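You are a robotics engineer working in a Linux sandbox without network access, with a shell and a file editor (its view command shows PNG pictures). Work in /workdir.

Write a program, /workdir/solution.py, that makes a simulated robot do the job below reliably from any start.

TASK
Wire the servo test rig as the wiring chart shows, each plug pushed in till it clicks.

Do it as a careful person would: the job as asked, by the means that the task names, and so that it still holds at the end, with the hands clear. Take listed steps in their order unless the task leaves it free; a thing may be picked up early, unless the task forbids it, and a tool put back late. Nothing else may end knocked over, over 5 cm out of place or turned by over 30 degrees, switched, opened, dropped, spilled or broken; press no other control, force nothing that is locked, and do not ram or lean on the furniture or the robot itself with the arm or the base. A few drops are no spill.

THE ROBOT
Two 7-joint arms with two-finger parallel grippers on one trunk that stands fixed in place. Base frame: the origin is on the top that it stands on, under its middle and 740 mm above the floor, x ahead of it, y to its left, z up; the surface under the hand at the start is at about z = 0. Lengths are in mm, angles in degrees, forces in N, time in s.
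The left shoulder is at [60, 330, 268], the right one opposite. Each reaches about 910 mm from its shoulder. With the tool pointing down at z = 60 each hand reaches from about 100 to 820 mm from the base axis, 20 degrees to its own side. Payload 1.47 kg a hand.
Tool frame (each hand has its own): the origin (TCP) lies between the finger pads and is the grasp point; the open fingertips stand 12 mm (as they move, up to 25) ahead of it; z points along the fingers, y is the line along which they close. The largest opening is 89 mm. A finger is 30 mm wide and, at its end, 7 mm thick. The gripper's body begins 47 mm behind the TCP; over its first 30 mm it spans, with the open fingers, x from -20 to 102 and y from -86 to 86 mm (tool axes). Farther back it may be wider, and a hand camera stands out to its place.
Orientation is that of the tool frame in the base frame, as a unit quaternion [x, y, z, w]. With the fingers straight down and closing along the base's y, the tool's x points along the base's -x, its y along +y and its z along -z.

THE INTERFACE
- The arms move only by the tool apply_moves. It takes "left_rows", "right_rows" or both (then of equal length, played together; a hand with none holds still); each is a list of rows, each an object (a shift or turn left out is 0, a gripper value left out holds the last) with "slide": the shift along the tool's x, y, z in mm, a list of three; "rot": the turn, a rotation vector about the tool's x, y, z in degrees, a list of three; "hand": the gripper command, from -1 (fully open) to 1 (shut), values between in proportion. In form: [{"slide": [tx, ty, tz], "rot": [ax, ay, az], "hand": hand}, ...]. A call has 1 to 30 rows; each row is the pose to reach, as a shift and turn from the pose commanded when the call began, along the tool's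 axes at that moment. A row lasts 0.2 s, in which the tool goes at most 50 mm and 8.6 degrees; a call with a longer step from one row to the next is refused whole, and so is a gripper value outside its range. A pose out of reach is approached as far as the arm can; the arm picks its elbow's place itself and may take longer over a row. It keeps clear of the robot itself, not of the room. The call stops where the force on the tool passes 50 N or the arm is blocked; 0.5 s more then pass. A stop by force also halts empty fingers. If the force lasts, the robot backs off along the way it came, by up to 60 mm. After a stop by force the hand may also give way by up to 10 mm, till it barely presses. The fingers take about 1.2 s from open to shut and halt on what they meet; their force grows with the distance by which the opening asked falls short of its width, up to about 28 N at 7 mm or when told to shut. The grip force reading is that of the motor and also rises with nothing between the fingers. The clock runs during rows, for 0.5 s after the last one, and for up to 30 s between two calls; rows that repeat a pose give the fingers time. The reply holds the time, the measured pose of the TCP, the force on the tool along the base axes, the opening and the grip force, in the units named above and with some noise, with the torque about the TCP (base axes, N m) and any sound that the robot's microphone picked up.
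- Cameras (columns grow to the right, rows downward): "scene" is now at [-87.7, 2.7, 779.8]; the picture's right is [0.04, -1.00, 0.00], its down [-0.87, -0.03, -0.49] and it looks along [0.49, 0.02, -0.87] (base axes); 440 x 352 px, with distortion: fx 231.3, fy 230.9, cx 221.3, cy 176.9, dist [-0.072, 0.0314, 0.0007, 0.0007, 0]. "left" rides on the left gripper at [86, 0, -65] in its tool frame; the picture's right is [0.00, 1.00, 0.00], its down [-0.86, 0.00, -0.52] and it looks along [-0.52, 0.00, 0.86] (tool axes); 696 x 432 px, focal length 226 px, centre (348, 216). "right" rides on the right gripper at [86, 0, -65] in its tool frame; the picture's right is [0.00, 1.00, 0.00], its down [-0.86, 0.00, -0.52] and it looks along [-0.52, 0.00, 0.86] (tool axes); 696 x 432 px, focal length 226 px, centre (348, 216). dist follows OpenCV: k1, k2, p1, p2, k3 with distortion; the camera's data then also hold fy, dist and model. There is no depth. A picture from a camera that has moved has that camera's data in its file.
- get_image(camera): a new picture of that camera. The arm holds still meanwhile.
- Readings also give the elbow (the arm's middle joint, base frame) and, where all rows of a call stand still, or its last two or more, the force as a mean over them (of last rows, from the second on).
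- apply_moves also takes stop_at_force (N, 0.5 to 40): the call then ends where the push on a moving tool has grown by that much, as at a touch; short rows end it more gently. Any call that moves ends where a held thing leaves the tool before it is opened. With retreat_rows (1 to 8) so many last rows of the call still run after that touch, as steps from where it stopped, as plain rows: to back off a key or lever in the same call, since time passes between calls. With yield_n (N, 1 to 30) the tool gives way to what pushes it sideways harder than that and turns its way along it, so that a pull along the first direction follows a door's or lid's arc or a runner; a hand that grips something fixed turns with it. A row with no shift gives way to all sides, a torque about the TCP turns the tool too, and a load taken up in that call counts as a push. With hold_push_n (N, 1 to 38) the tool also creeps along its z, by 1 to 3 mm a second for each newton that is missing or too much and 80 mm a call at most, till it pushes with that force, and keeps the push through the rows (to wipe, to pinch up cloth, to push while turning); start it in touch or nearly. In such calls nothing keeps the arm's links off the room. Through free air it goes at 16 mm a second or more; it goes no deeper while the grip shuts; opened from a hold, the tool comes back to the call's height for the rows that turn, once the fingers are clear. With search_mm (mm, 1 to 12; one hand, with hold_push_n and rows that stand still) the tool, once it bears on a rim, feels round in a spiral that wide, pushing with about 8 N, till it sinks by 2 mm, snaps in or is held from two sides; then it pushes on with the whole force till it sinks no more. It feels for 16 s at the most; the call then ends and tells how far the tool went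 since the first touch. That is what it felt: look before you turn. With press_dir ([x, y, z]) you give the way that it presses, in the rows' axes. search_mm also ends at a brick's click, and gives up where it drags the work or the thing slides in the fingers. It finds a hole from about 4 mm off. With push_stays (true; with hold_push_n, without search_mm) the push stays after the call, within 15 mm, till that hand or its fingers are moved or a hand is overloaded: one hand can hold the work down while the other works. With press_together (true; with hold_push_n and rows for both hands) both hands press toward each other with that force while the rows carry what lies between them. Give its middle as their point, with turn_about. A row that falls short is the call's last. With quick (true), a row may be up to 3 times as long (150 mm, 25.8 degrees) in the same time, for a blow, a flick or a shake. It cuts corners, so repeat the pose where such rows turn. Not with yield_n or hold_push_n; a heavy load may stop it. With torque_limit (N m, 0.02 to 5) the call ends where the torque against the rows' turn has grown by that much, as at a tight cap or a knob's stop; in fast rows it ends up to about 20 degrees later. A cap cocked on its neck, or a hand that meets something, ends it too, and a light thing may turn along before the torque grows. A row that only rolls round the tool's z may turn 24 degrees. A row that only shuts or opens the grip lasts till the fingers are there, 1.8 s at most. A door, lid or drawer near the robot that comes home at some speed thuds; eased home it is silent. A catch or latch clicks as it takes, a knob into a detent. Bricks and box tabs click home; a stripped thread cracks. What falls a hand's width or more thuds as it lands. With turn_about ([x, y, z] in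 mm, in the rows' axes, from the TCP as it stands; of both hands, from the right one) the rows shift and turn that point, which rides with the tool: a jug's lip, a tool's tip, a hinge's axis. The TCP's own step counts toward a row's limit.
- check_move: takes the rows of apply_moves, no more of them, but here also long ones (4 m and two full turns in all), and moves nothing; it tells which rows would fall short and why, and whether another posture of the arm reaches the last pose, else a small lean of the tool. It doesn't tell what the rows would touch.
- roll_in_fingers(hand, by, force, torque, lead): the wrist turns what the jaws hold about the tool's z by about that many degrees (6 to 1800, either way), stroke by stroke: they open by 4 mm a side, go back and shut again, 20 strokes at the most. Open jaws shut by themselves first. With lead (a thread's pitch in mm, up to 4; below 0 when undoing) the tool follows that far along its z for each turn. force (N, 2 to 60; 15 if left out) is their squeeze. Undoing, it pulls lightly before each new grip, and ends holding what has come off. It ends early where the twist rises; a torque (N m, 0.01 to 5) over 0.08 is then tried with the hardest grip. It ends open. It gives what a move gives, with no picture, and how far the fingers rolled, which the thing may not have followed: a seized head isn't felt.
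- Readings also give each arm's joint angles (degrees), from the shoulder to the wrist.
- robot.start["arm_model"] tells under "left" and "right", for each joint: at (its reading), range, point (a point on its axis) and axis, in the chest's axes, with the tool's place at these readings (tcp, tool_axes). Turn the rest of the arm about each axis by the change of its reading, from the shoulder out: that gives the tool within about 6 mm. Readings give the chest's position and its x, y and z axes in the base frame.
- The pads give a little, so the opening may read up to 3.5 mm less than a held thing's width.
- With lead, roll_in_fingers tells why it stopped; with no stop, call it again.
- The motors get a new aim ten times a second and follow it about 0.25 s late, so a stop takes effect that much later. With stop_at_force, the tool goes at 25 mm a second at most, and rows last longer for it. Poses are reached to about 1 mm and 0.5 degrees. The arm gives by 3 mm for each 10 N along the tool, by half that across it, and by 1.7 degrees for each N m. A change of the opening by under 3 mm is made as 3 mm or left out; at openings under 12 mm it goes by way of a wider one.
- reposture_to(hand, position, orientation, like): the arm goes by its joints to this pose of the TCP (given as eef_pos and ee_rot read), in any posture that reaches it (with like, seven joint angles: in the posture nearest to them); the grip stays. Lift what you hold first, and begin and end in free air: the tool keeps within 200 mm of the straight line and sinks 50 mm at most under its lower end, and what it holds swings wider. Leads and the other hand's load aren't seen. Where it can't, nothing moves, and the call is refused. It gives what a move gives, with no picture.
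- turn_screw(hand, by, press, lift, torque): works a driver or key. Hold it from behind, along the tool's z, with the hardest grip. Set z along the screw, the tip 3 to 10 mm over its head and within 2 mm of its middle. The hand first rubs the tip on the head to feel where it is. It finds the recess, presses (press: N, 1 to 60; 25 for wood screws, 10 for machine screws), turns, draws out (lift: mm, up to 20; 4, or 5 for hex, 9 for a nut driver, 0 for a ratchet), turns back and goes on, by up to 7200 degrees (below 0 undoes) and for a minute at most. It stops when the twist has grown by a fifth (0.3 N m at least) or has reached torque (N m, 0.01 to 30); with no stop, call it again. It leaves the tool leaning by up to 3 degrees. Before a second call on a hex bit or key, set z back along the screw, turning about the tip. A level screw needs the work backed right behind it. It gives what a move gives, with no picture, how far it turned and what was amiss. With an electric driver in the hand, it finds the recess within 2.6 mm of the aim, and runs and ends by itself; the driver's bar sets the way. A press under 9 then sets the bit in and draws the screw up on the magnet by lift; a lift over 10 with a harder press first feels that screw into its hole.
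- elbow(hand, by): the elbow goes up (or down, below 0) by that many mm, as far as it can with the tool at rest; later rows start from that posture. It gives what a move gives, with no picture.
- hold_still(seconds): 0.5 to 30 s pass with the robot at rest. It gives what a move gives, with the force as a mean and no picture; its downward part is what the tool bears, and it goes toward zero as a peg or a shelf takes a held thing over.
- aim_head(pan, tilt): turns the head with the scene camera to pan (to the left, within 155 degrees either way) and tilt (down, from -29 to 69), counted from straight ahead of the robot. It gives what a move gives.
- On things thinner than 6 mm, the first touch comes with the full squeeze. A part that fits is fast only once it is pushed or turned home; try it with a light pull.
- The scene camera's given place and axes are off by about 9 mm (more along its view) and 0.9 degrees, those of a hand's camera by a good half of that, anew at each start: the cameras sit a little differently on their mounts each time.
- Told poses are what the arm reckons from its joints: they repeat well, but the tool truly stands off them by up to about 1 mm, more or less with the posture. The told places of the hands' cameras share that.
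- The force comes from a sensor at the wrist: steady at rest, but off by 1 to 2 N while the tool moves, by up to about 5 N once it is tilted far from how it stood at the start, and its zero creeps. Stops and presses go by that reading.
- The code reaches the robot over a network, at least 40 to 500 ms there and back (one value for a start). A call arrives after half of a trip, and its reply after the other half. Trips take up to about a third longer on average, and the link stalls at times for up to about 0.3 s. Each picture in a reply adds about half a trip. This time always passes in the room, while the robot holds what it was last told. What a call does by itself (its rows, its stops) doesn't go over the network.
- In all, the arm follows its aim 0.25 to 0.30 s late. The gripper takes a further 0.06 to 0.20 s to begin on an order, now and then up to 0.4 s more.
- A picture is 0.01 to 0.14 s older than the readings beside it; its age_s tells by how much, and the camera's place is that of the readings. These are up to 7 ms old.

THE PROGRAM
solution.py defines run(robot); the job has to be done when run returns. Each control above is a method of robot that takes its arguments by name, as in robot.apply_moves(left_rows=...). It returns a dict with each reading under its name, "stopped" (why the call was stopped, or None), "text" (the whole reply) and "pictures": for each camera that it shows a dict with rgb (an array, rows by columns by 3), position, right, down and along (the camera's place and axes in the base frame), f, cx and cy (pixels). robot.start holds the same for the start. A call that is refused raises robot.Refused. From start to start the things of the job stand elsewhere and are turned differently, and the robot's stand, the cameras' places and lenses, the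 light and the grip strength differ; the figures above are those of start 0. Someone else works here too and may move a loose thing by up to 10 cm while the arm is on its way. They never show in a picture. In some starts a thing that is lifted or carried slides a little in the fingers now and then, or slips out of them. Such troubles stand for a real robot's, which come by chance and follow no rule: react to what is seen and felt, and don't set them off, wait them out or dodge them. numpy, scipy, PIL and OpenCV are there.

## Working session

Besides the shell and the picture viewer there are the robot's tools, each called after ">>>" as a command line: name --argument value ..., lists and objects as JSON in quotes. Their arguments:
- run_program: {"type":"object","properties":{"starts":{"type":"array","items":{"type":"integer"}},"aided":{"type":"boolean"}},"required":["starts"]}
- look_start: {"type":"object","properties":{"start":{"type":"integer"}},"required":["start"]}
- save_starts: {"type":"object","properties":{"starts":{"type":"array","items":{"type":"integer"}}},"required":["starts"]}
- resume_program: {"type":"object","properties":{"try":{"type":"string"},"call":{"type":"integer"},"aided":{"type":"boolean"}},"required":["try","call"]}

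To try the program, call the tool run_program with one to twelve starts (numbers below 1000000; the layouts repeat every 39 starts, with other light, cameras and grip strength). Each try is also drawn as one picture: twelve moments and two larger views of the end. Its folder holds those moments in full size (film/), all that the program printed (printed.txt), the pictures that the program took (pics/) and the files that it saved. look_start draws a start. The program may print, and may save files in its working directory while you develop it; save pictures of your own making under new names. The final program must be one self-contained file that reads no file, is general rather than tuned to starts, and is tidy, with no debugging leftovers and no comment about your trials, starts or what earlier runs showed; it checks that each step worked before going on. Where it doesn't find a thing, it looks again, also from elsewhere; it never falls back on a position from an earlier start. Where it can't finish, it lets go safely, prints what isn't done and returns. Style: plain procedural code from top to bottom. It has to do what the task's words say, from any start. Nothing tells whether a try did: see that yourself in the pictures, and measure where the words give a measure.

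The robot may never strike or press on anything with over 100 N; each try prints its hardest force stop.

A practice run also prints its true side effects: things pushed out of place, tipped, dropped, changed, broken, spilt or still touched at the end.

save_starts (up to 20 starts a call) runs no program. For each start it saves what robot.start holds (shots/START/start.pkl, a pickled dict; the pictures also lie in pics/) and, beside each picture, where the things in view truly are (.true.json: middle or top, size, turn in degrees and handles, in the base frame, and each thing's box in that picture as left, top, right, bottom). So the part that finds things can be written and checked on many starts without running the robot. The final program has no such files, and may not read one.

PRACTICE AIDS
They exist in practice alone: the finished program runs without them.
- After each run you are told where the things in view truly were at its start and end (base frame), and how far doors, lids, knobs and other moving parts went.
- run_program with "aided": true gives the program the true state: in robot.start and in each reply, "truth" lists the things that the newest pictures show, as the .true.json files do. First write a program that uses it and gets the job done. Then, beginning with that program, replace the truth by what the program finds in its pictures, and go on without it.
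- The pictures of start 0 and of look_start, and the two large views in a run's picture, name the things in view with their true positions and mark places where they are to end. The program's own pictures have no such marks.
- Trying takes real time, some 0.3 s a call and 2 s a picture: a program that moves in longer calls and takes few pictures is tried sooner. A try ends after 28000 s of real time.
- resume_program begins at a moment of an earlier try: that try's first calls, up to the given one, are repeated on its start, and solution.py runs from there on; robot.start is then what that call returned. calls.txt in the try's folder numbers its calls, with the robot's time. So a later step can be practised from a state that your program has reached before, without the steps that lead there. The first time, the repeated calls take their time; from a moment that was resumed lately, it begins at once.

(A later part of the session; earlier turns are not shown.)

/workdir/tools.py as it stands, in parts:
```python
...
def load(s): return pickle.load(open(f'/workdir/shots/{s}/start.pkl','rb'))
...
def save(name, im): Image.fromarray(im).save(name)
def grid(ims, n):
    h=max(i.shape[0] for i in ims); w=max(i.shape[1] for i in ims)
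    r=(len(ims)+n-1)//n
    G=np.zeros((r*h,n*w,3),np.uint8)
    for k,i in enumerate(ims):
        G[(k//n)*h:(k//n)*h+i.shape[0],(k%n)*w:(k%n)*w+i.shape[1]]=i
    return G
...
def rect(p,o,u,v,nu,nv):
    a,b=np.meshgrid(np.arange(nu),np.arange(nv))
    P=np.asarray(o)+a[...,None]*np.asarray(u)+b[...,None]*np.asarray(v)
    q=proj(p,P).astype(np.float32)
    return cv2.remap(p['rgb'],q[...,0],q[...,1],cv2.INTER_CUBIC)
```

View /workdir/tmp/a.png

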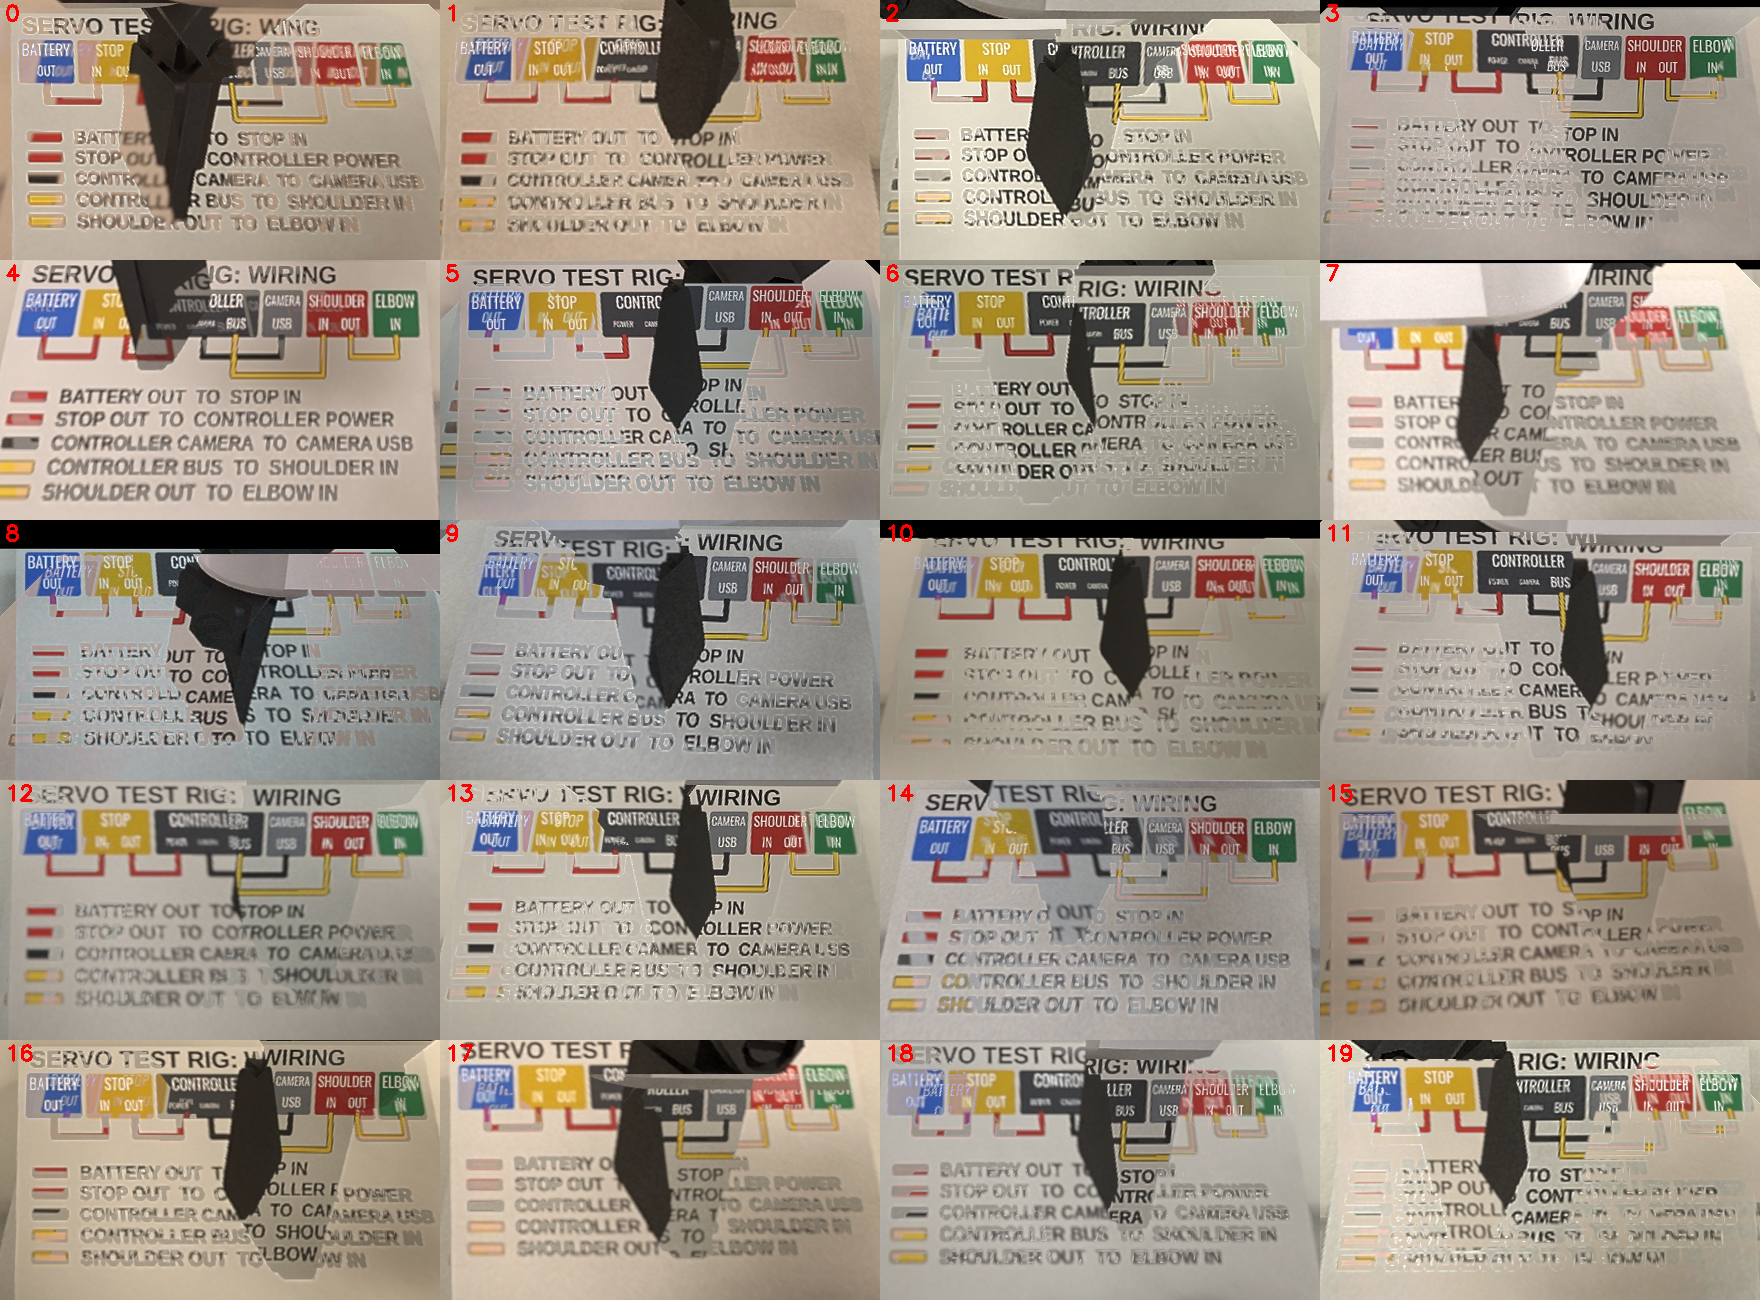

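View /workdir/tmp/b.png

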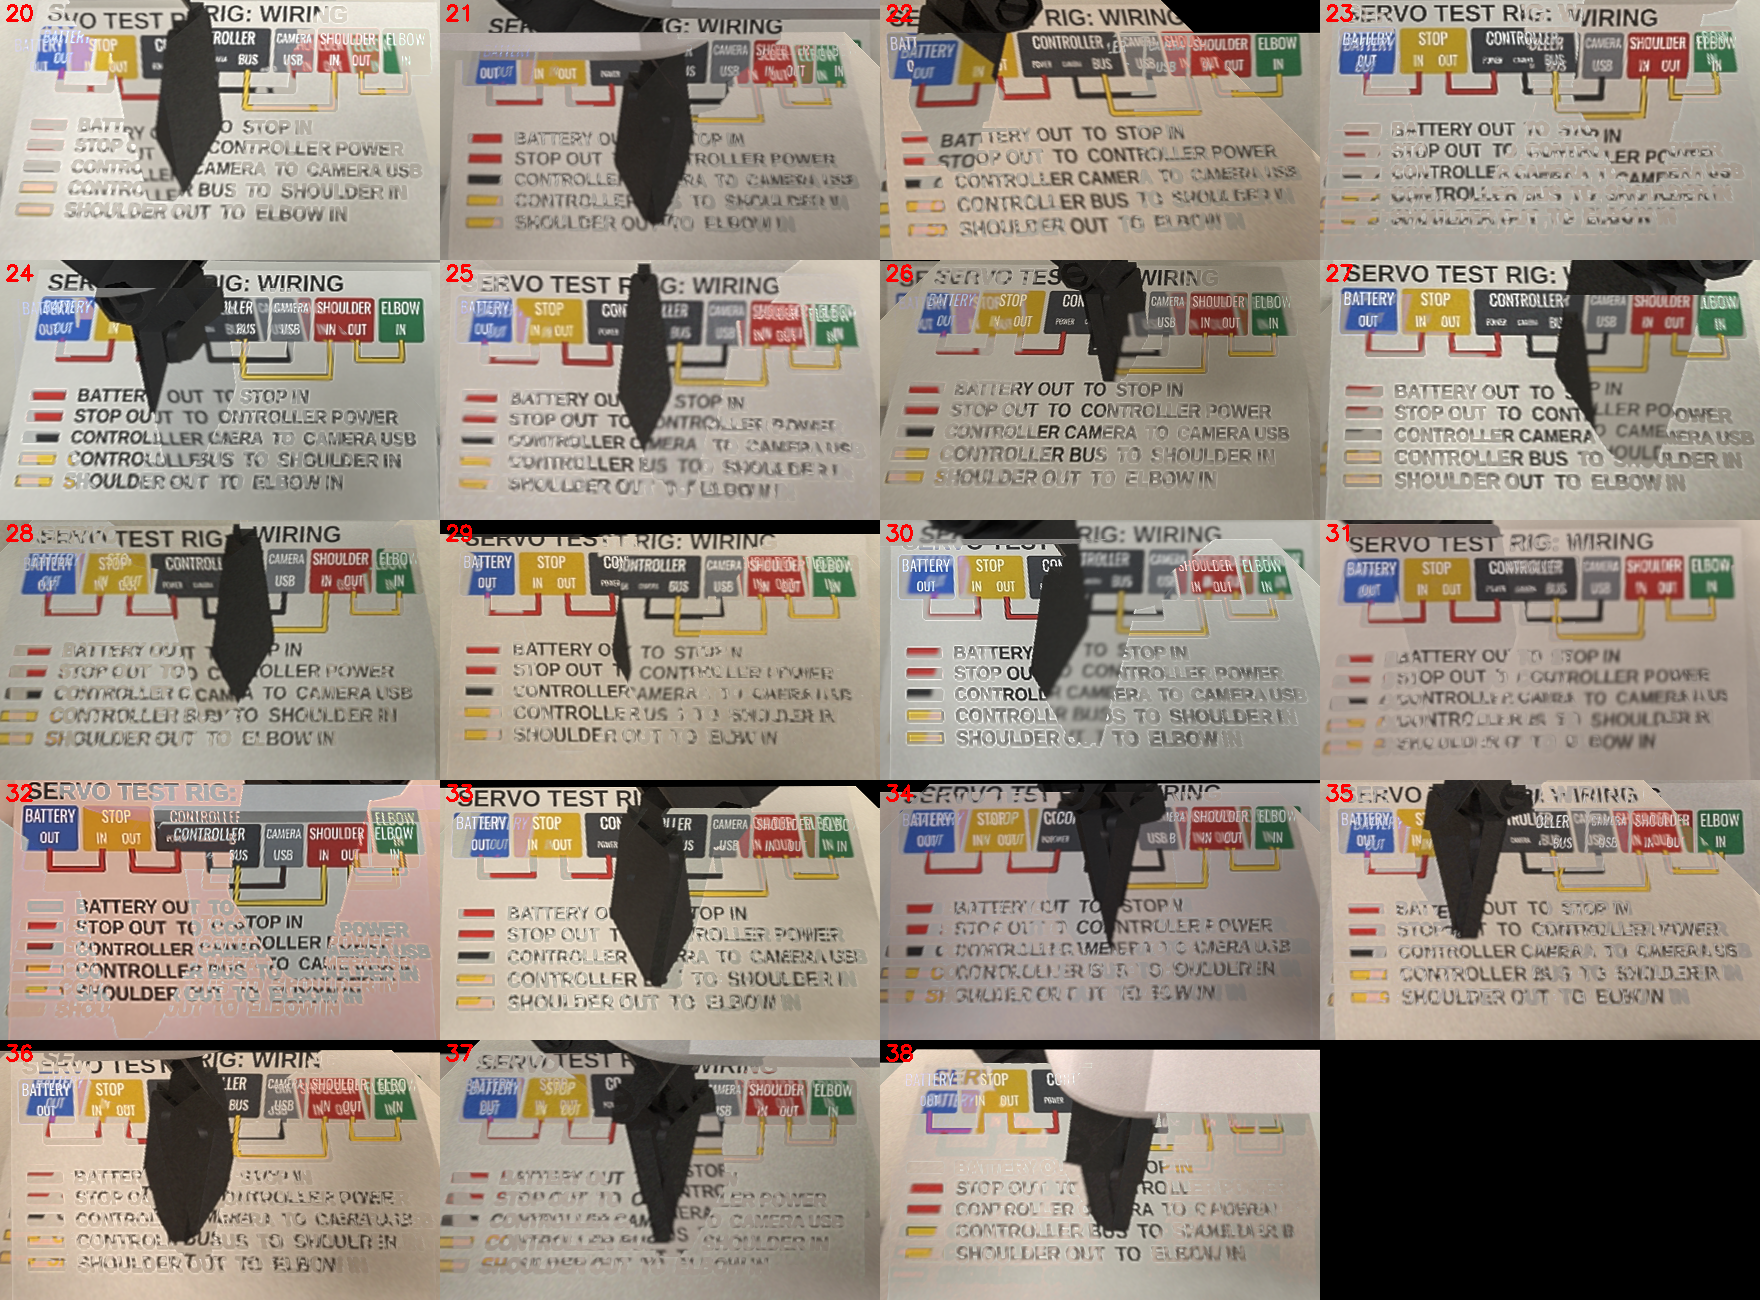

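```bash
cd /workdir; cat > base.py <<'E'
import numpy as np, cv2, pickle, time
from scipy.spatial.transform import Rotation as Rot
S={}
DOWN=np.diag([-1.,1.,-1.])
def orient(yaw=0,pitch=0,roll=0):
    # pitch>0: fingers lean toward +x
    return Rot.from_euler('z',yaw,degrees=True).as_matrix()@Rot.from_euler('y',-pitch,degrees=True).as_matrix()@Rot.from_euler('x',roll,degrees=True).as_matrix()@DOWN
def note(r):
    S['r']=r
    return r
def pose(h):
    r=S['r']; return np.array(r[h+'_eef_pos'],float),Rot.from_quat(r[h+'_ee_rot']).as_matrix()
def rows_to(h,p,R,hand=None,step=45,turn=8,hold=0):
    p0,R0=pose(h)
    if R is None: R=R0
    d=R0.T@(np.asarray(p,float)-p0); w=Rot.from_matrix(R0.T@R).as_rotvec(degrees=True)
    n=int(max(1,np.ceil(np.linalg.norm(d)/step),np.ceil(np.linalg.norm(w)/turn)))
    rows=[{'slide':(d*k/n).tolist(),'rot':(w*k/n).tolist()} for k in range(1,n+1)]
    rows+= [dict(rows[-1]) for _ in range(hold)]
    if hand is not None:
        for r in rows: r['hand']=float(hand)
    return rows
def move(h,p,R=None,hand=None,step=45,turn=8,hold=0,**kw):
    rows=rows_to(h,p,R,hand,step,turn,hold)
    t=time.time()
    r=note(S['robot'].apply_moves(**{h+'_rows':rows[:30]},**kw))
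    print('move',h,np.round(p,1),'->',r[h+'_eef_pos'],'F',r[h+'_wrist_force'],'w',r[h+'_gripper_width'],'t',r['time'],r['stopped'],list(r.get('pictures',{})),'real %.1f'%(time.time()-t))
    return r
LOG=[]
def snap(h,tag=''):
    r=S['robot'].get_image(camera=h)
    p=r['pictures'][h]
    LOG.append(dict(tag=tag,cam=h,pic=p,state={k:v for k,v in S['r'].items() if k!='pictures'},reply={k:v for k,v in r.items() if k!='pictures'}))
    return p
def dump(): pickle.dump(LOG,open('log.pkl','wb'))
E
cat > ex1.py <<'E'
def run(robot):
    S['robot']=robot; note(robot.start)
    r=move('right',[380,-130,200],orient()); print(r['text']); print(r.keys())
    r=robot.get_image(camera='right'); print(r['text']); print(r.keys())
    for y in (-130,-50,30,110):
        move('right',[400,y,60],orient()); snap('right','face')
    move('right',[380,110,110],orient(0,30))
    for y in (110,30,-50,-130):
        move('right',[440,y,100],orient(0,30)); snap('right','tilt')
    move('right',[380,-130,110],orient(0,0))
    for P in ([387,-122],[345,10],[291,-160]):
        move('right',[P[0]+20,P[1],60],orient()); snap('right','plug')
    move('right',[350,-300,200],orient())
    move('left',[400,280,60],orient()); snap('left','face')
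    move('left',[400,200,60],orient()); snap('left','face')
    move('left',[380,200,110],orient(0,30))
    for y in (200,280):
        move('left',[440,y,100],orient(0,30)); snap('left','tilt')
    dump()
E
cat base.py ex1.py > solution.py
```

```text
(no output)
```

>>> run_program --starts '[0]' --aided true

```text
start 0: the program ran to its end; ended at 27 s after 36 calls; force stops 3, the hardest at 72 N; side effects: none; picture: runs/004_start0/film.png
truly, at the start (base frame, mm): power lead middle [257.0, 71.0, 3.0]; power plug middle [363.0, 88.0, 7.0], turned -103.0 degrees; power plug middle [345.0, 10.0, 7.0], turned -103.0 degrees; bus lead middle [233.0, 224.0, 4.0]; bus plug middle [343.0, 212.0, 8.0], turned -119.0 degrees; bus plug middle [301.0, 143.0, 7.0], turned -117.0 degrees; camera lead middle [216.0, -237.0, 3.0]; camera plug middle [291.0, -160.0, 7.0], turned -66.0 degrees; camera plug middle [323.0, -234.0, 7.0], turned -66.0 degrees; power lead middle [228.0, 240.0, 5.0]; power plug middle [262.0, 333.0, 7.0], turned -50.0 degrees; power plug middle [344.0, 275.0, 7.0], turned -60.0 degrees; bus lead middle [290.0, -72.0, 3.0]; bus plug middle [394.0, -42.0, 7.0], turned -96.0 degrees; bus plug middle [387.0, -122.0, 7.0], turned -96.0 degrees; wiring chart middle [625.0, 50.0, 133.0], turned -90.0 degrees
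truly, at the end (base frame, mm): power lead middle [257.0, 71.0, 3.0]; power plug middle [363.0, 88.0, 7.0], turned -103.0 degrees; power plug middle [345.0, 10.0, 7.0], turned -103.0 degrees; bus lead middle [233.0, 224.0, 4.0]; bus plug middle [343.0, 212.0, 8.0], turned -119.0 degrees; bus plug middle [301.0, 143.0, 7.0], turned -117.0 degrees; camera lead middle [216.0, -237.0, 3.0]; camera plug middle [291.0, -160.0, 7.0], turned -66.0 degrees; camera plug middle [323.0, -234.0, 7.0], turned -66.0 degrees; power lead middle [228.0, 240.0, 5.0]; power plug middle [262.0, 333.0, 7.0], turned -50.0 degrees; power plug middle [344.0, 275.0, 7.0], turned -60.0 degrees; bus lead middle [290.0, -72.0, 3.0]; bus plug middle [394.0, -42.0, 7.0], turned -96.0 degrees; bus plug middle [387.0, -122.0, 7.0], turned -96.0 degrees; wiring chart middle [625.0, 50.0, 133.0], turned -90.0 degrees
position', 'chest axes', 'head pan, tilt', 'truth', 'pictures'])
taken
dict_keys(['stopped', 'text', 'taken', 'truth', 'pictures'])
move right [ 400 -130   60] -> [401.2, -130.2, 60.6] F [-0.2, -0.3, -0.2] w 88.8 t 2.8 None [] real 1.1
move right [400 -50  60] -> [398.9, -48.8, 59.4] F [-0.3, 0.0, 0.0] w 88.8 t 4.0 None [] real 0.8
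move right [400  30  60] -> [400.9, 29.2, 60.6] F [0.1, -0.1, 0.1] w 88.8 t 5.2 None [] real 0.7
move right [400 110  60] -> [399.6, 109.8, 59.2] F [-0.1, 0.1, -0.2] w 88.8 t 6.3 None [] real 0.6
move right [380 110 110] -> [380.1, 109.8, 111.1] F [0.8, -0.6, 0.0] w 88.8 t 8.1 None [] real 0.9
move right [440 110 100] -> [440.4, 109.9, 99.8] F [-0.1, -0.7, 0.1] w 88.8 t 9.1 None [] real 0.8
move right [440  30 100] -> [438.7, 29.9, 99.1] F [0.7, -0.3, 0.3] w 88.8 t 10.3 None [] real 0.8
move right [440 -50 100] -> [439.9, -50.0, 100.1] F [0.8, -0.2, 0.0] w 88.8 t 11.4 None [] real 0.7
move right [ 440 -130  100] -> [440.6, -70.3, 100.3] F [-0.4, 2.4, -2.4] w 88.8 t 12.6 stopped in row 2 (right hand): the force on the tool passed its limit at 50 N (the readings are from after the stop); the commanded pose is now the measured one [] real 0.7
move right [ 380 -130  110] -> [440.2, -70.2, 100.7] F [0.2, 1.1, -0.8] w 88.8 t 13.7 stopped in row 2 (right hand): the force on the tool passed its limit at 50 N (the readings are from after the stop); the commanded pose is now the measured one [] real 0.6
move right [ 407 -122   60] -> [439.5, -70.4, 97.0] F [0.5, 3.0, -2.3] w 88.8 t 15.0 stopped in row 4 (right hand): the force on the tool passed its limit at 72 N (the readings are from after the stop); the commanded pose is now the measured one [] real 0.9
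move right [365  10  60] -> [364.8, 8.9, 61.2] F [0.2, -0.2, 0.1] w 88.8 t 16.4 None [] real 0.8
move right [ 311 -160   60] -> [311.9, -160.9, 59.5] F [-0.2, 0.0, 0.2] w 88.8 t 18.1 None [] real 0.9
move right [ 350 -300  200] -> [350.4, -299.6, 201.3] F [0.0, -0.2, 0.1] w 88.8 t 20.0 None [] real 1.1
move left [400 280  60] -> [400.0, 280.2, 60.1] F [0.2, 0.0, -0.1] w 88.8 t 22.0 None [] real 1.3
move left [400 200  60] -> [400.3, 199.7, 60.2] F [0.1, 0.1, 0.2] w 88.8 t 23.3 None [] real 0.8
move left [380 200 110] -> [380.0, 199.7, 110.0] F [-0.3, -0.1, -0.4] w 88.8 t 24.9 None [] real 0.9
move left [440 200 100] -> [440.1, 200.9, 100.1] F [0.2, 0.1, -0.2] w 88.8 t 25.9 None [] real 0.7
move left [440 280 100] -> [439.2, 280.0, 99.6] F [0.1, 0.0, -0.2] w 88.8 t 27.1 None [] real 0.8
```

```bash
cd /workdir; ls runs/004_start0 runs/004_start0/*/; head -c 2500 runs/004_start0/printed.txt; cat runs/004_start0/calls.txt | head; python3 -c "
from tools import *
L=pickle.load(open('runs/004_start0/log.pkl','rb'))
print(L[0]['reply'])
ims=[l['pic']['rgb'][::-1,::-1] for l in L]
save('tmp/a.png',grid(ims[:6],2)); save('tmp/b.png',grid(ims[6:],3))
"
```

```text
runs/004_start0:
calls.txt
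film
film.png
log.pkl
pics
printed.txt
solution.py

runs/004_start0/film/:
00_0s.png
01_5s.png
02_5s.png
03_10s.png
04_10s.png
05_16s.png
06_16s.png
07_22s.png
08_22s.png
09_27s.png
10_27s.png
11_27s.png

runs/004_start0/pics/:
000_left.json
000_left.png
000_right.json
000_right.png
000_scene.json
000_scene.png
002_right.json
002_right.png
004_right.json
004_right.png
006_right.json
006_right.png
009_right.json
009_right.png
011_right.json
011_right.png
014_right.json
014_right.png
017_right.json
017_right.png
019_right.json
019_right.png
021_right.json
021_right.png
024_right.json
024_right.png
027_right.json
027_right.png
029_right.json
029_right.png
033_left.json
033_left.png
035_left.json
035_left.png
038_left.json
038_left.png
041_left.json
041_left.png
move right [ 380 -130  200] -> [379.6, -130.1, 200.0] F [-0.1, 0.1, -0.1] w 88.8 t 1.2 None [] real 1.0
time: 1.2
left_eef_pos: [363.5, 285.7, 318.9]
left_ee_rot: [-0.001, 1.0, 0.001, -0.001]
left_wrist_force: [-0.1, 0.0, -0.1]
left_moment: [0.0, -0.02, 0.0]
left_gripper_width: 88.8
left_grip_force: 0.1
left_joint angles: [78.4, -55.6, -42.8, 129.5, -34.3, 96.3, -133.3]
left_elbow: [51.1, 552.9, 465.0]
right_eef_pos: [379.6, -130.1, 200.0]
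right_ee_rot: [0.0, 1.0, 0.0, -0.001]
right_wrist_force: [-0.1, 0.1, -0.1]
right_moment: [-0.01, -0.02, 0.02]
right_gripper_width: 88.8
right_grip_force: 0.0
right_joint angles: [45.6, -16.3, -12.9, 138.0, -4.2, 58.1, -144.6]
right_elbow: [45.1, -362.1, 563.9]
right joints allow a turn about the tool's z of: [330.0, -30.0]
chest position: [-0.0, 0.3, 268.0]
chest axes: [[1.0, 0.0, 0.0], [0.0, 1.0, 0.0], [0.0, 0.0, 1.0]]
head pan, tilt: [2.1, 60.5]
dict_keys(['stopped', 'text', 'time', 'left_eef_pos', 'left_ee_rot', 'left_wrist_force', 'left_moment', 'left_gripper_width', 'left_grip_force', 'left_joint angles', 'left_elbow', 'right_eef_pos', 'right_ee_rot', 'right_wrist_force', 'right_moment', 'right_gripper_width', 'right_grip_force', 'right_joint angles', 'right_elbow', "right joints allow a turn about the tool's z of", 'chest position', 'chest axes', 'head pan, tilt', 'truth', 'pictures'])
taken
dict_keys(['stopped', 'text', 'taken', 'truth', 'pictures'])
move right [ 400 -130   60] -> [401.2, -130.2, 60.6] F [-0.2, -0.3, -0.2] w 88.8 t 2.8 None [] real 1.1
move right [400 -50  60] -> [398.9, -48.8, 59.4] F [-0.3, 0.0, 0.0] w 88.8 t 4.0 None [] real 0.8
move right [400  30  60] -> [400.9, 29.2, 60.6] F [0.1, -0.1, 0.1] w 88.8 t 5.2 None [] real 0.7
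move right [400 110  60] -> [399.6, 109.8, 59.2] F [-0.1, 0.1, -0.2] w 88.8 t 6.3 None [] real 0.6
move right [380 110 110] -> [380.1, 109.8, 111.1] F [0.8, -0.6, 0.0] w 88.8 t 8.1 None [] real 0.9
move right [440 110 100] -> [440.4, 109.9, 99.8] F [-0.1, -0.7, 0.1] w 88.8 t 9.1 None [] real 0.8
move right [440  30 100] -> [438.7, 29.9, 99.1] F [0.7, -0.3, 0.3] w 88.8 t 10.3 None [] real 0.8
move right [440 -50 100] -> [439.9, -50.0, 100.1] F [0.8, -0.2, 0.0] w 88.8 t 11.4 None [] real 0.7
move right [ 440 -130  100] -> [440.6, -70.3, 100.3] F [-0.4, 2.4, -2.4] w 88.8 t 12.6 stopped in row 2 (right hand): the force on the tool passed its limit at 50 N (the readings are from after the stop); the commanded pose is now the measured one [] real 0.7
move right [ 380 -130  110] ->1 1.2 s apply_moves
2 1.3 s get_image
3 2.8 s apply_moves
4 2.9 s get_image
5 4.0 s apply_moves
6 4.1 s get_image
7 5.2 s apply_moves
8 5.3 s get_image
9 6.3 s apply_moves
10 6.4 s get_image
{'stopped': None, 'text': 'taken', 'taken': '', 'truth': [{'name': 'power lead', 'centre': [257.0, 71.0, 3.0], 'corners': [[221.0, 113.0, 2.0], [204.0, 48.0, 2.0], [323.0, 15.0, 7.0], [341.0, 93.0, 7.0]], 'top_z': 7.0}, {'name': 'power plug', 'centre': [363.0, 88.0, 7.0], 'size': [17.0, 14.0, 48.0], 'yaw': -103.0, 'tilt': 90, 'foot_top_z': [0.0, 14.0]}, {'name': 'power plug', 'centre': [345.0, 10.0, 7.0], 'size': [17.0, 14.0, 48.0], 'yaw': -103.0, 'tilt': 90, 'foot_top_z': [0.0, 14.0]}, {'name': 'bus lead', 'centre': [233.0, 224.0, 4.0], 'corners': [[210.0, 272.0, 3.0], [173.0, 215.0, 2.0], [280.0, 154.0, 7.0], [323.0, 223.0, 9.0]], 'top_z': 9.0}, {'name': 'bus plug', 'centre': [343.0, 212.0, 8.0], 'size': [17.0, 14.0, 51.0], 'yaw': -119.0, 'tilt': 87, 'foot_top_z': [-1.0, 16.0]}, {'name': 'bus plug', 'centre': [301.0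, 143.0, 7.0], 'size': [17.0, 14.0, 51.0], 'yaw': -117.0, 'tilt': 90, 'foot_top_z': [0.0, 14.0]}, {'name': 'camera lead', 'centre': [216.0, -237.0, 3.0], 'corners': [[271.0, -169.0, 7.0], [162.0, -225.0, 2.0], [182.0, -285.0, 2.0], [303.0, -242.0, 7.0]], 'top_z': 7.0}, {'name': 'camera plug', 'centre': [291.0, -160.0, 7.0], 'size': [17.0, 14.0, 47.0], 'yaw': -66.0, 'tilt': 90, 'foot_top_z': [0.0, 14.0]}, {'name': 'camera plug', 'centre': [323.0, -234.0, 7.0], 'size': [17.0, 14.0, 47.0], 'yaw': -66.0, 'tilt': 90, 'foot_top_z': [0.0, 14.0]}, {'name': 'power lead', 'centre': [228.0, 240.0, 5.0], 'corners': [[245.0, 319.0, 7.0], [169.0, 235.0, 6.0], [217.0, 186.0, 6.0], [325.0, 264.0, 7.0]], 'top_z': 7.0}, {'name': 'power plug', 'centre': [262.0, 333.0, 7.0], 'size': [17.0, 14.0, 48.0], 'yaw': -50.0, 'tilt': 90, 'foot_top_z': [0.0, 14.0]}, {'name': 'power plug', 'centre': [344.0, 275.0, 7.0], 'size': [17.0, 14.0, 48.0], 'yaw': -60.0, 'tilt': 90, 'foot_top_z': [0.0, 14.0]}, {'name': 'bus lead', 'centre': [290.0, -72.0, 3.0], 'corners': [[253.0, -32.0, 2.0], [237.0, -99.0, 2.0], [363.0, -120.0, 7.0], [371.0, -40.0, 7.0]], 'top_z': 7.0}, {'name': 'bus plug', 'centre': [394.0, -42.0, 7.0], 'size': [17.0, 14.0, 51.0], 'yaw': -96.0, 'tilt': 90, 'foot_top_z': [0.0, 14.0]}, {'name': 'bus plug', 'centre': [387.0, -122.0, 7.0], 'size': [17.0, 14.0, 51.0], 'yaw': -96.0, 'tilt': 90, 'foot_top_z': [0.0, 14.0]}, {'name': 'wiring chart', 'centre': [625.0, 50.0, 133.0], 'size': [420.0, 193.0, 265.0], 'yaw': -90.0, 'tilt': 0, 'foot_top_z': [0.0, 265.0]}]}
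```

View /workdir/tmp/a.png

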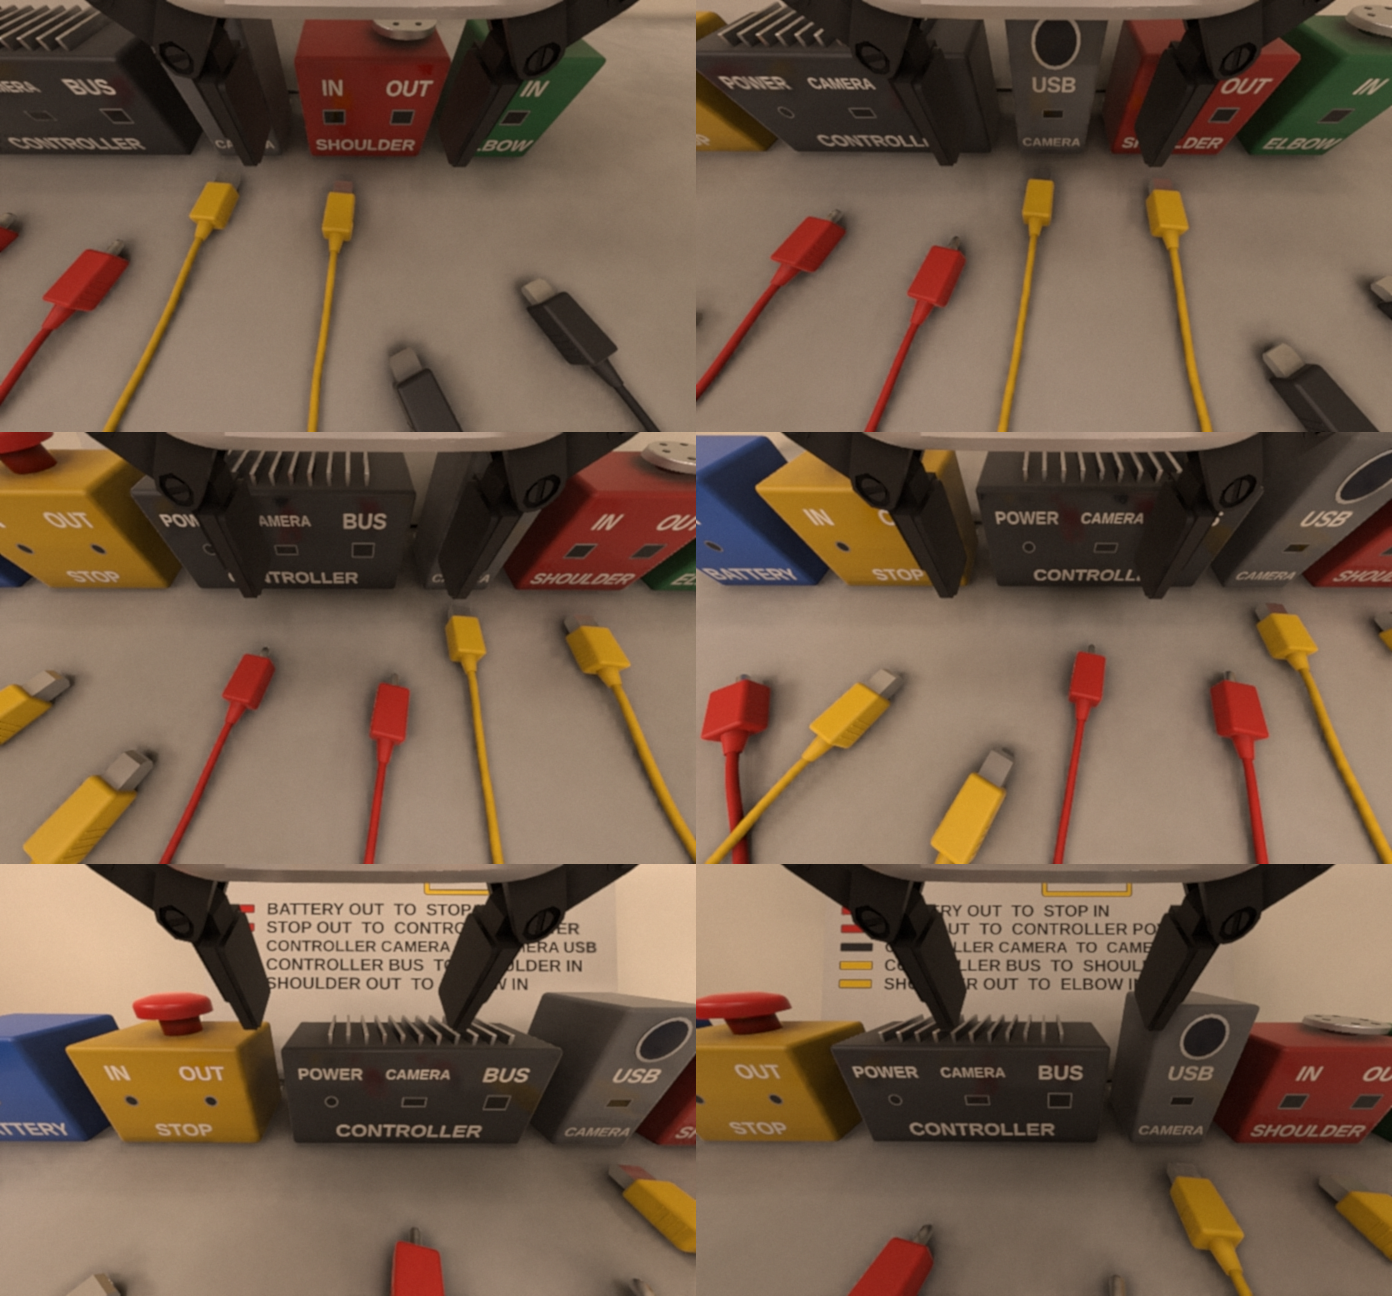

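View /workdir/tmp/b.png

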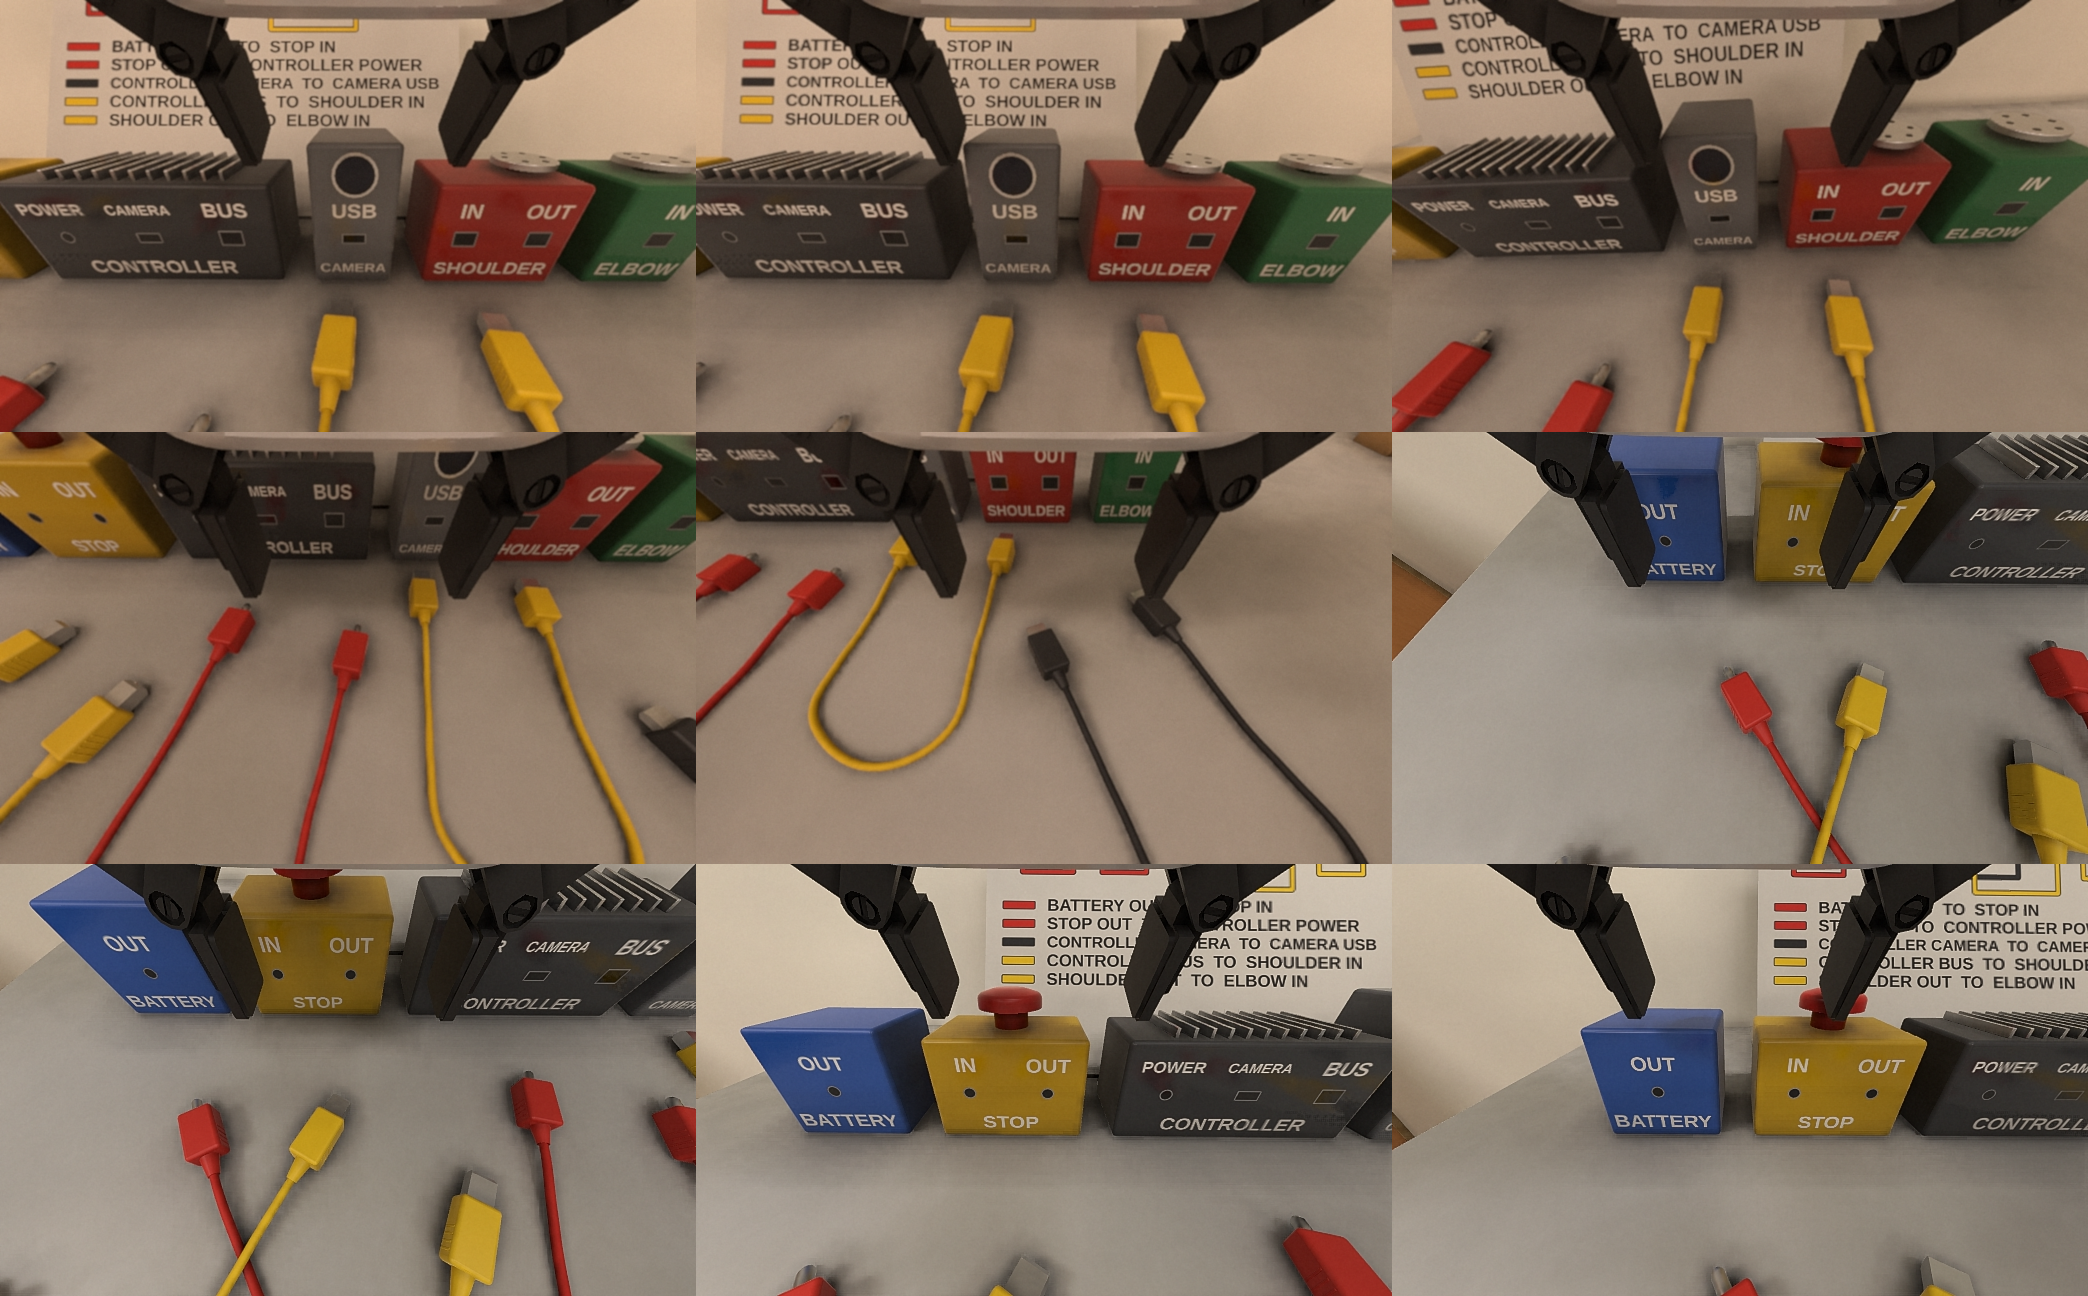

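View /workdir/runs/004_start0/film.png

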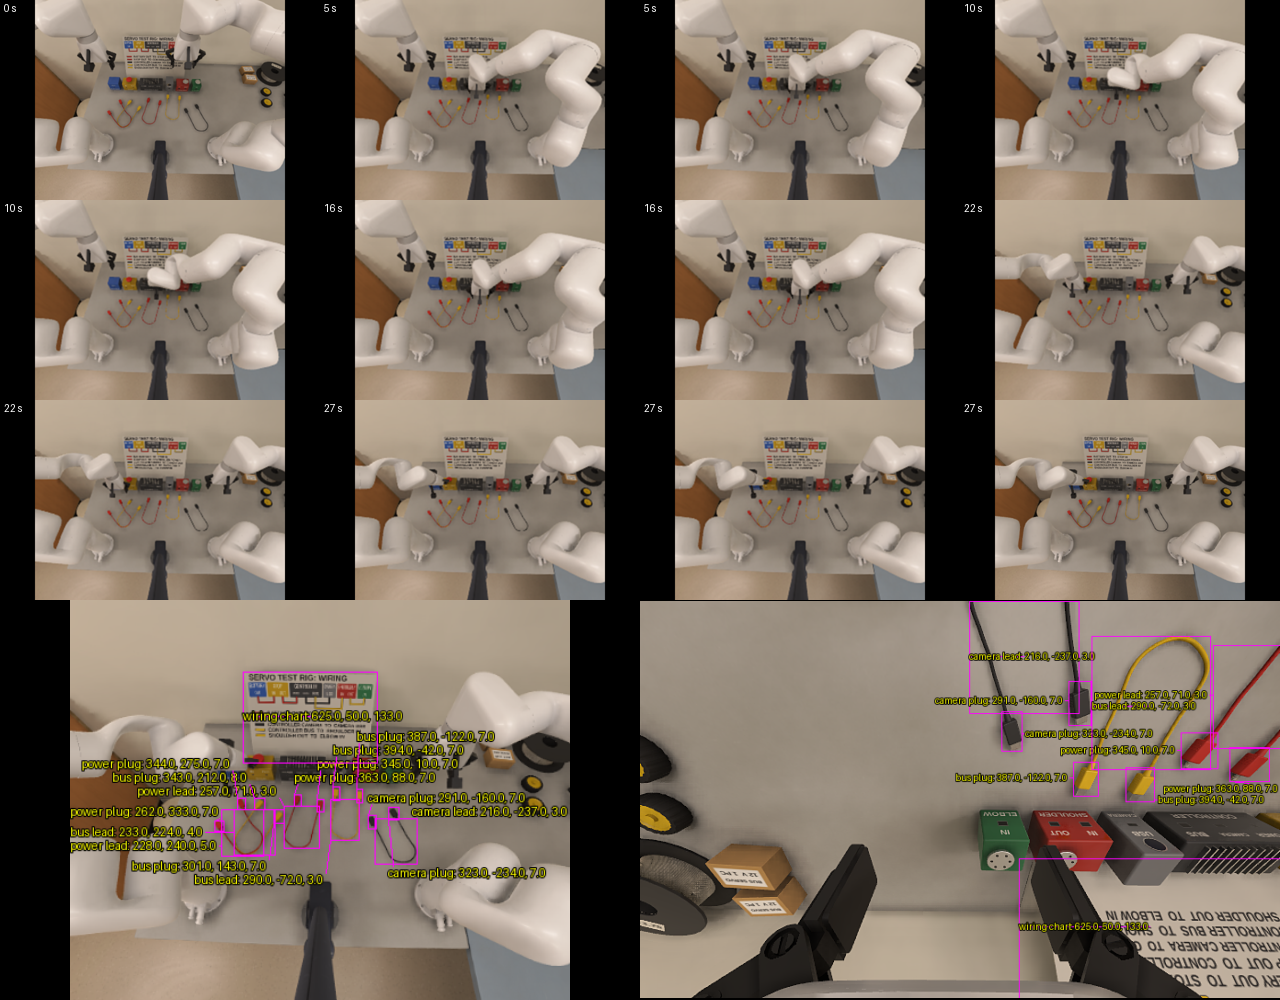

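```bash
cd /workdir; cat > tmp/r1.py <<'E'
import sys; sys.path.insert(0,'/workdir')
from tools import *
L=pickle.load(open('runs/004_start0/log.pkl','rb'))
ims=[]
for i in (2,3,4,5,6,12,13,14,15):
    im=rect(L[i]['pic'],[455,330,110],[0,-1/3,0],[0,0,-1/3],1800,360)
    for y in range(-250,330,50):
        cv2.putText(im,str(y),(int((330-y)*3),350),0,0.5,(0,255,0),1); cv2.line(im,(int((330-y)*3),335),(int((330-y)*3),360),(0,255,0))
    for z in range(0,110,20): cv2.line(im,(0,(110-z)*3),(20,(110-z)*3),(0,255,0))
    ims.append(im)
save('tmp/a.png',grid([ims[i] for i in (1,2,4,7)],1))
E
python3 tmp/r1.py
```

```text
Traceback (most recent call last):
  File "/workdir/tmp/r1.py", line 6, in <module>
    im=rect(L[i]['pic'],[455,330,110],[0,-1/3,0],[0,0,-1/3],1800,360)
            ~^^^
IndexError: list index out of range
```

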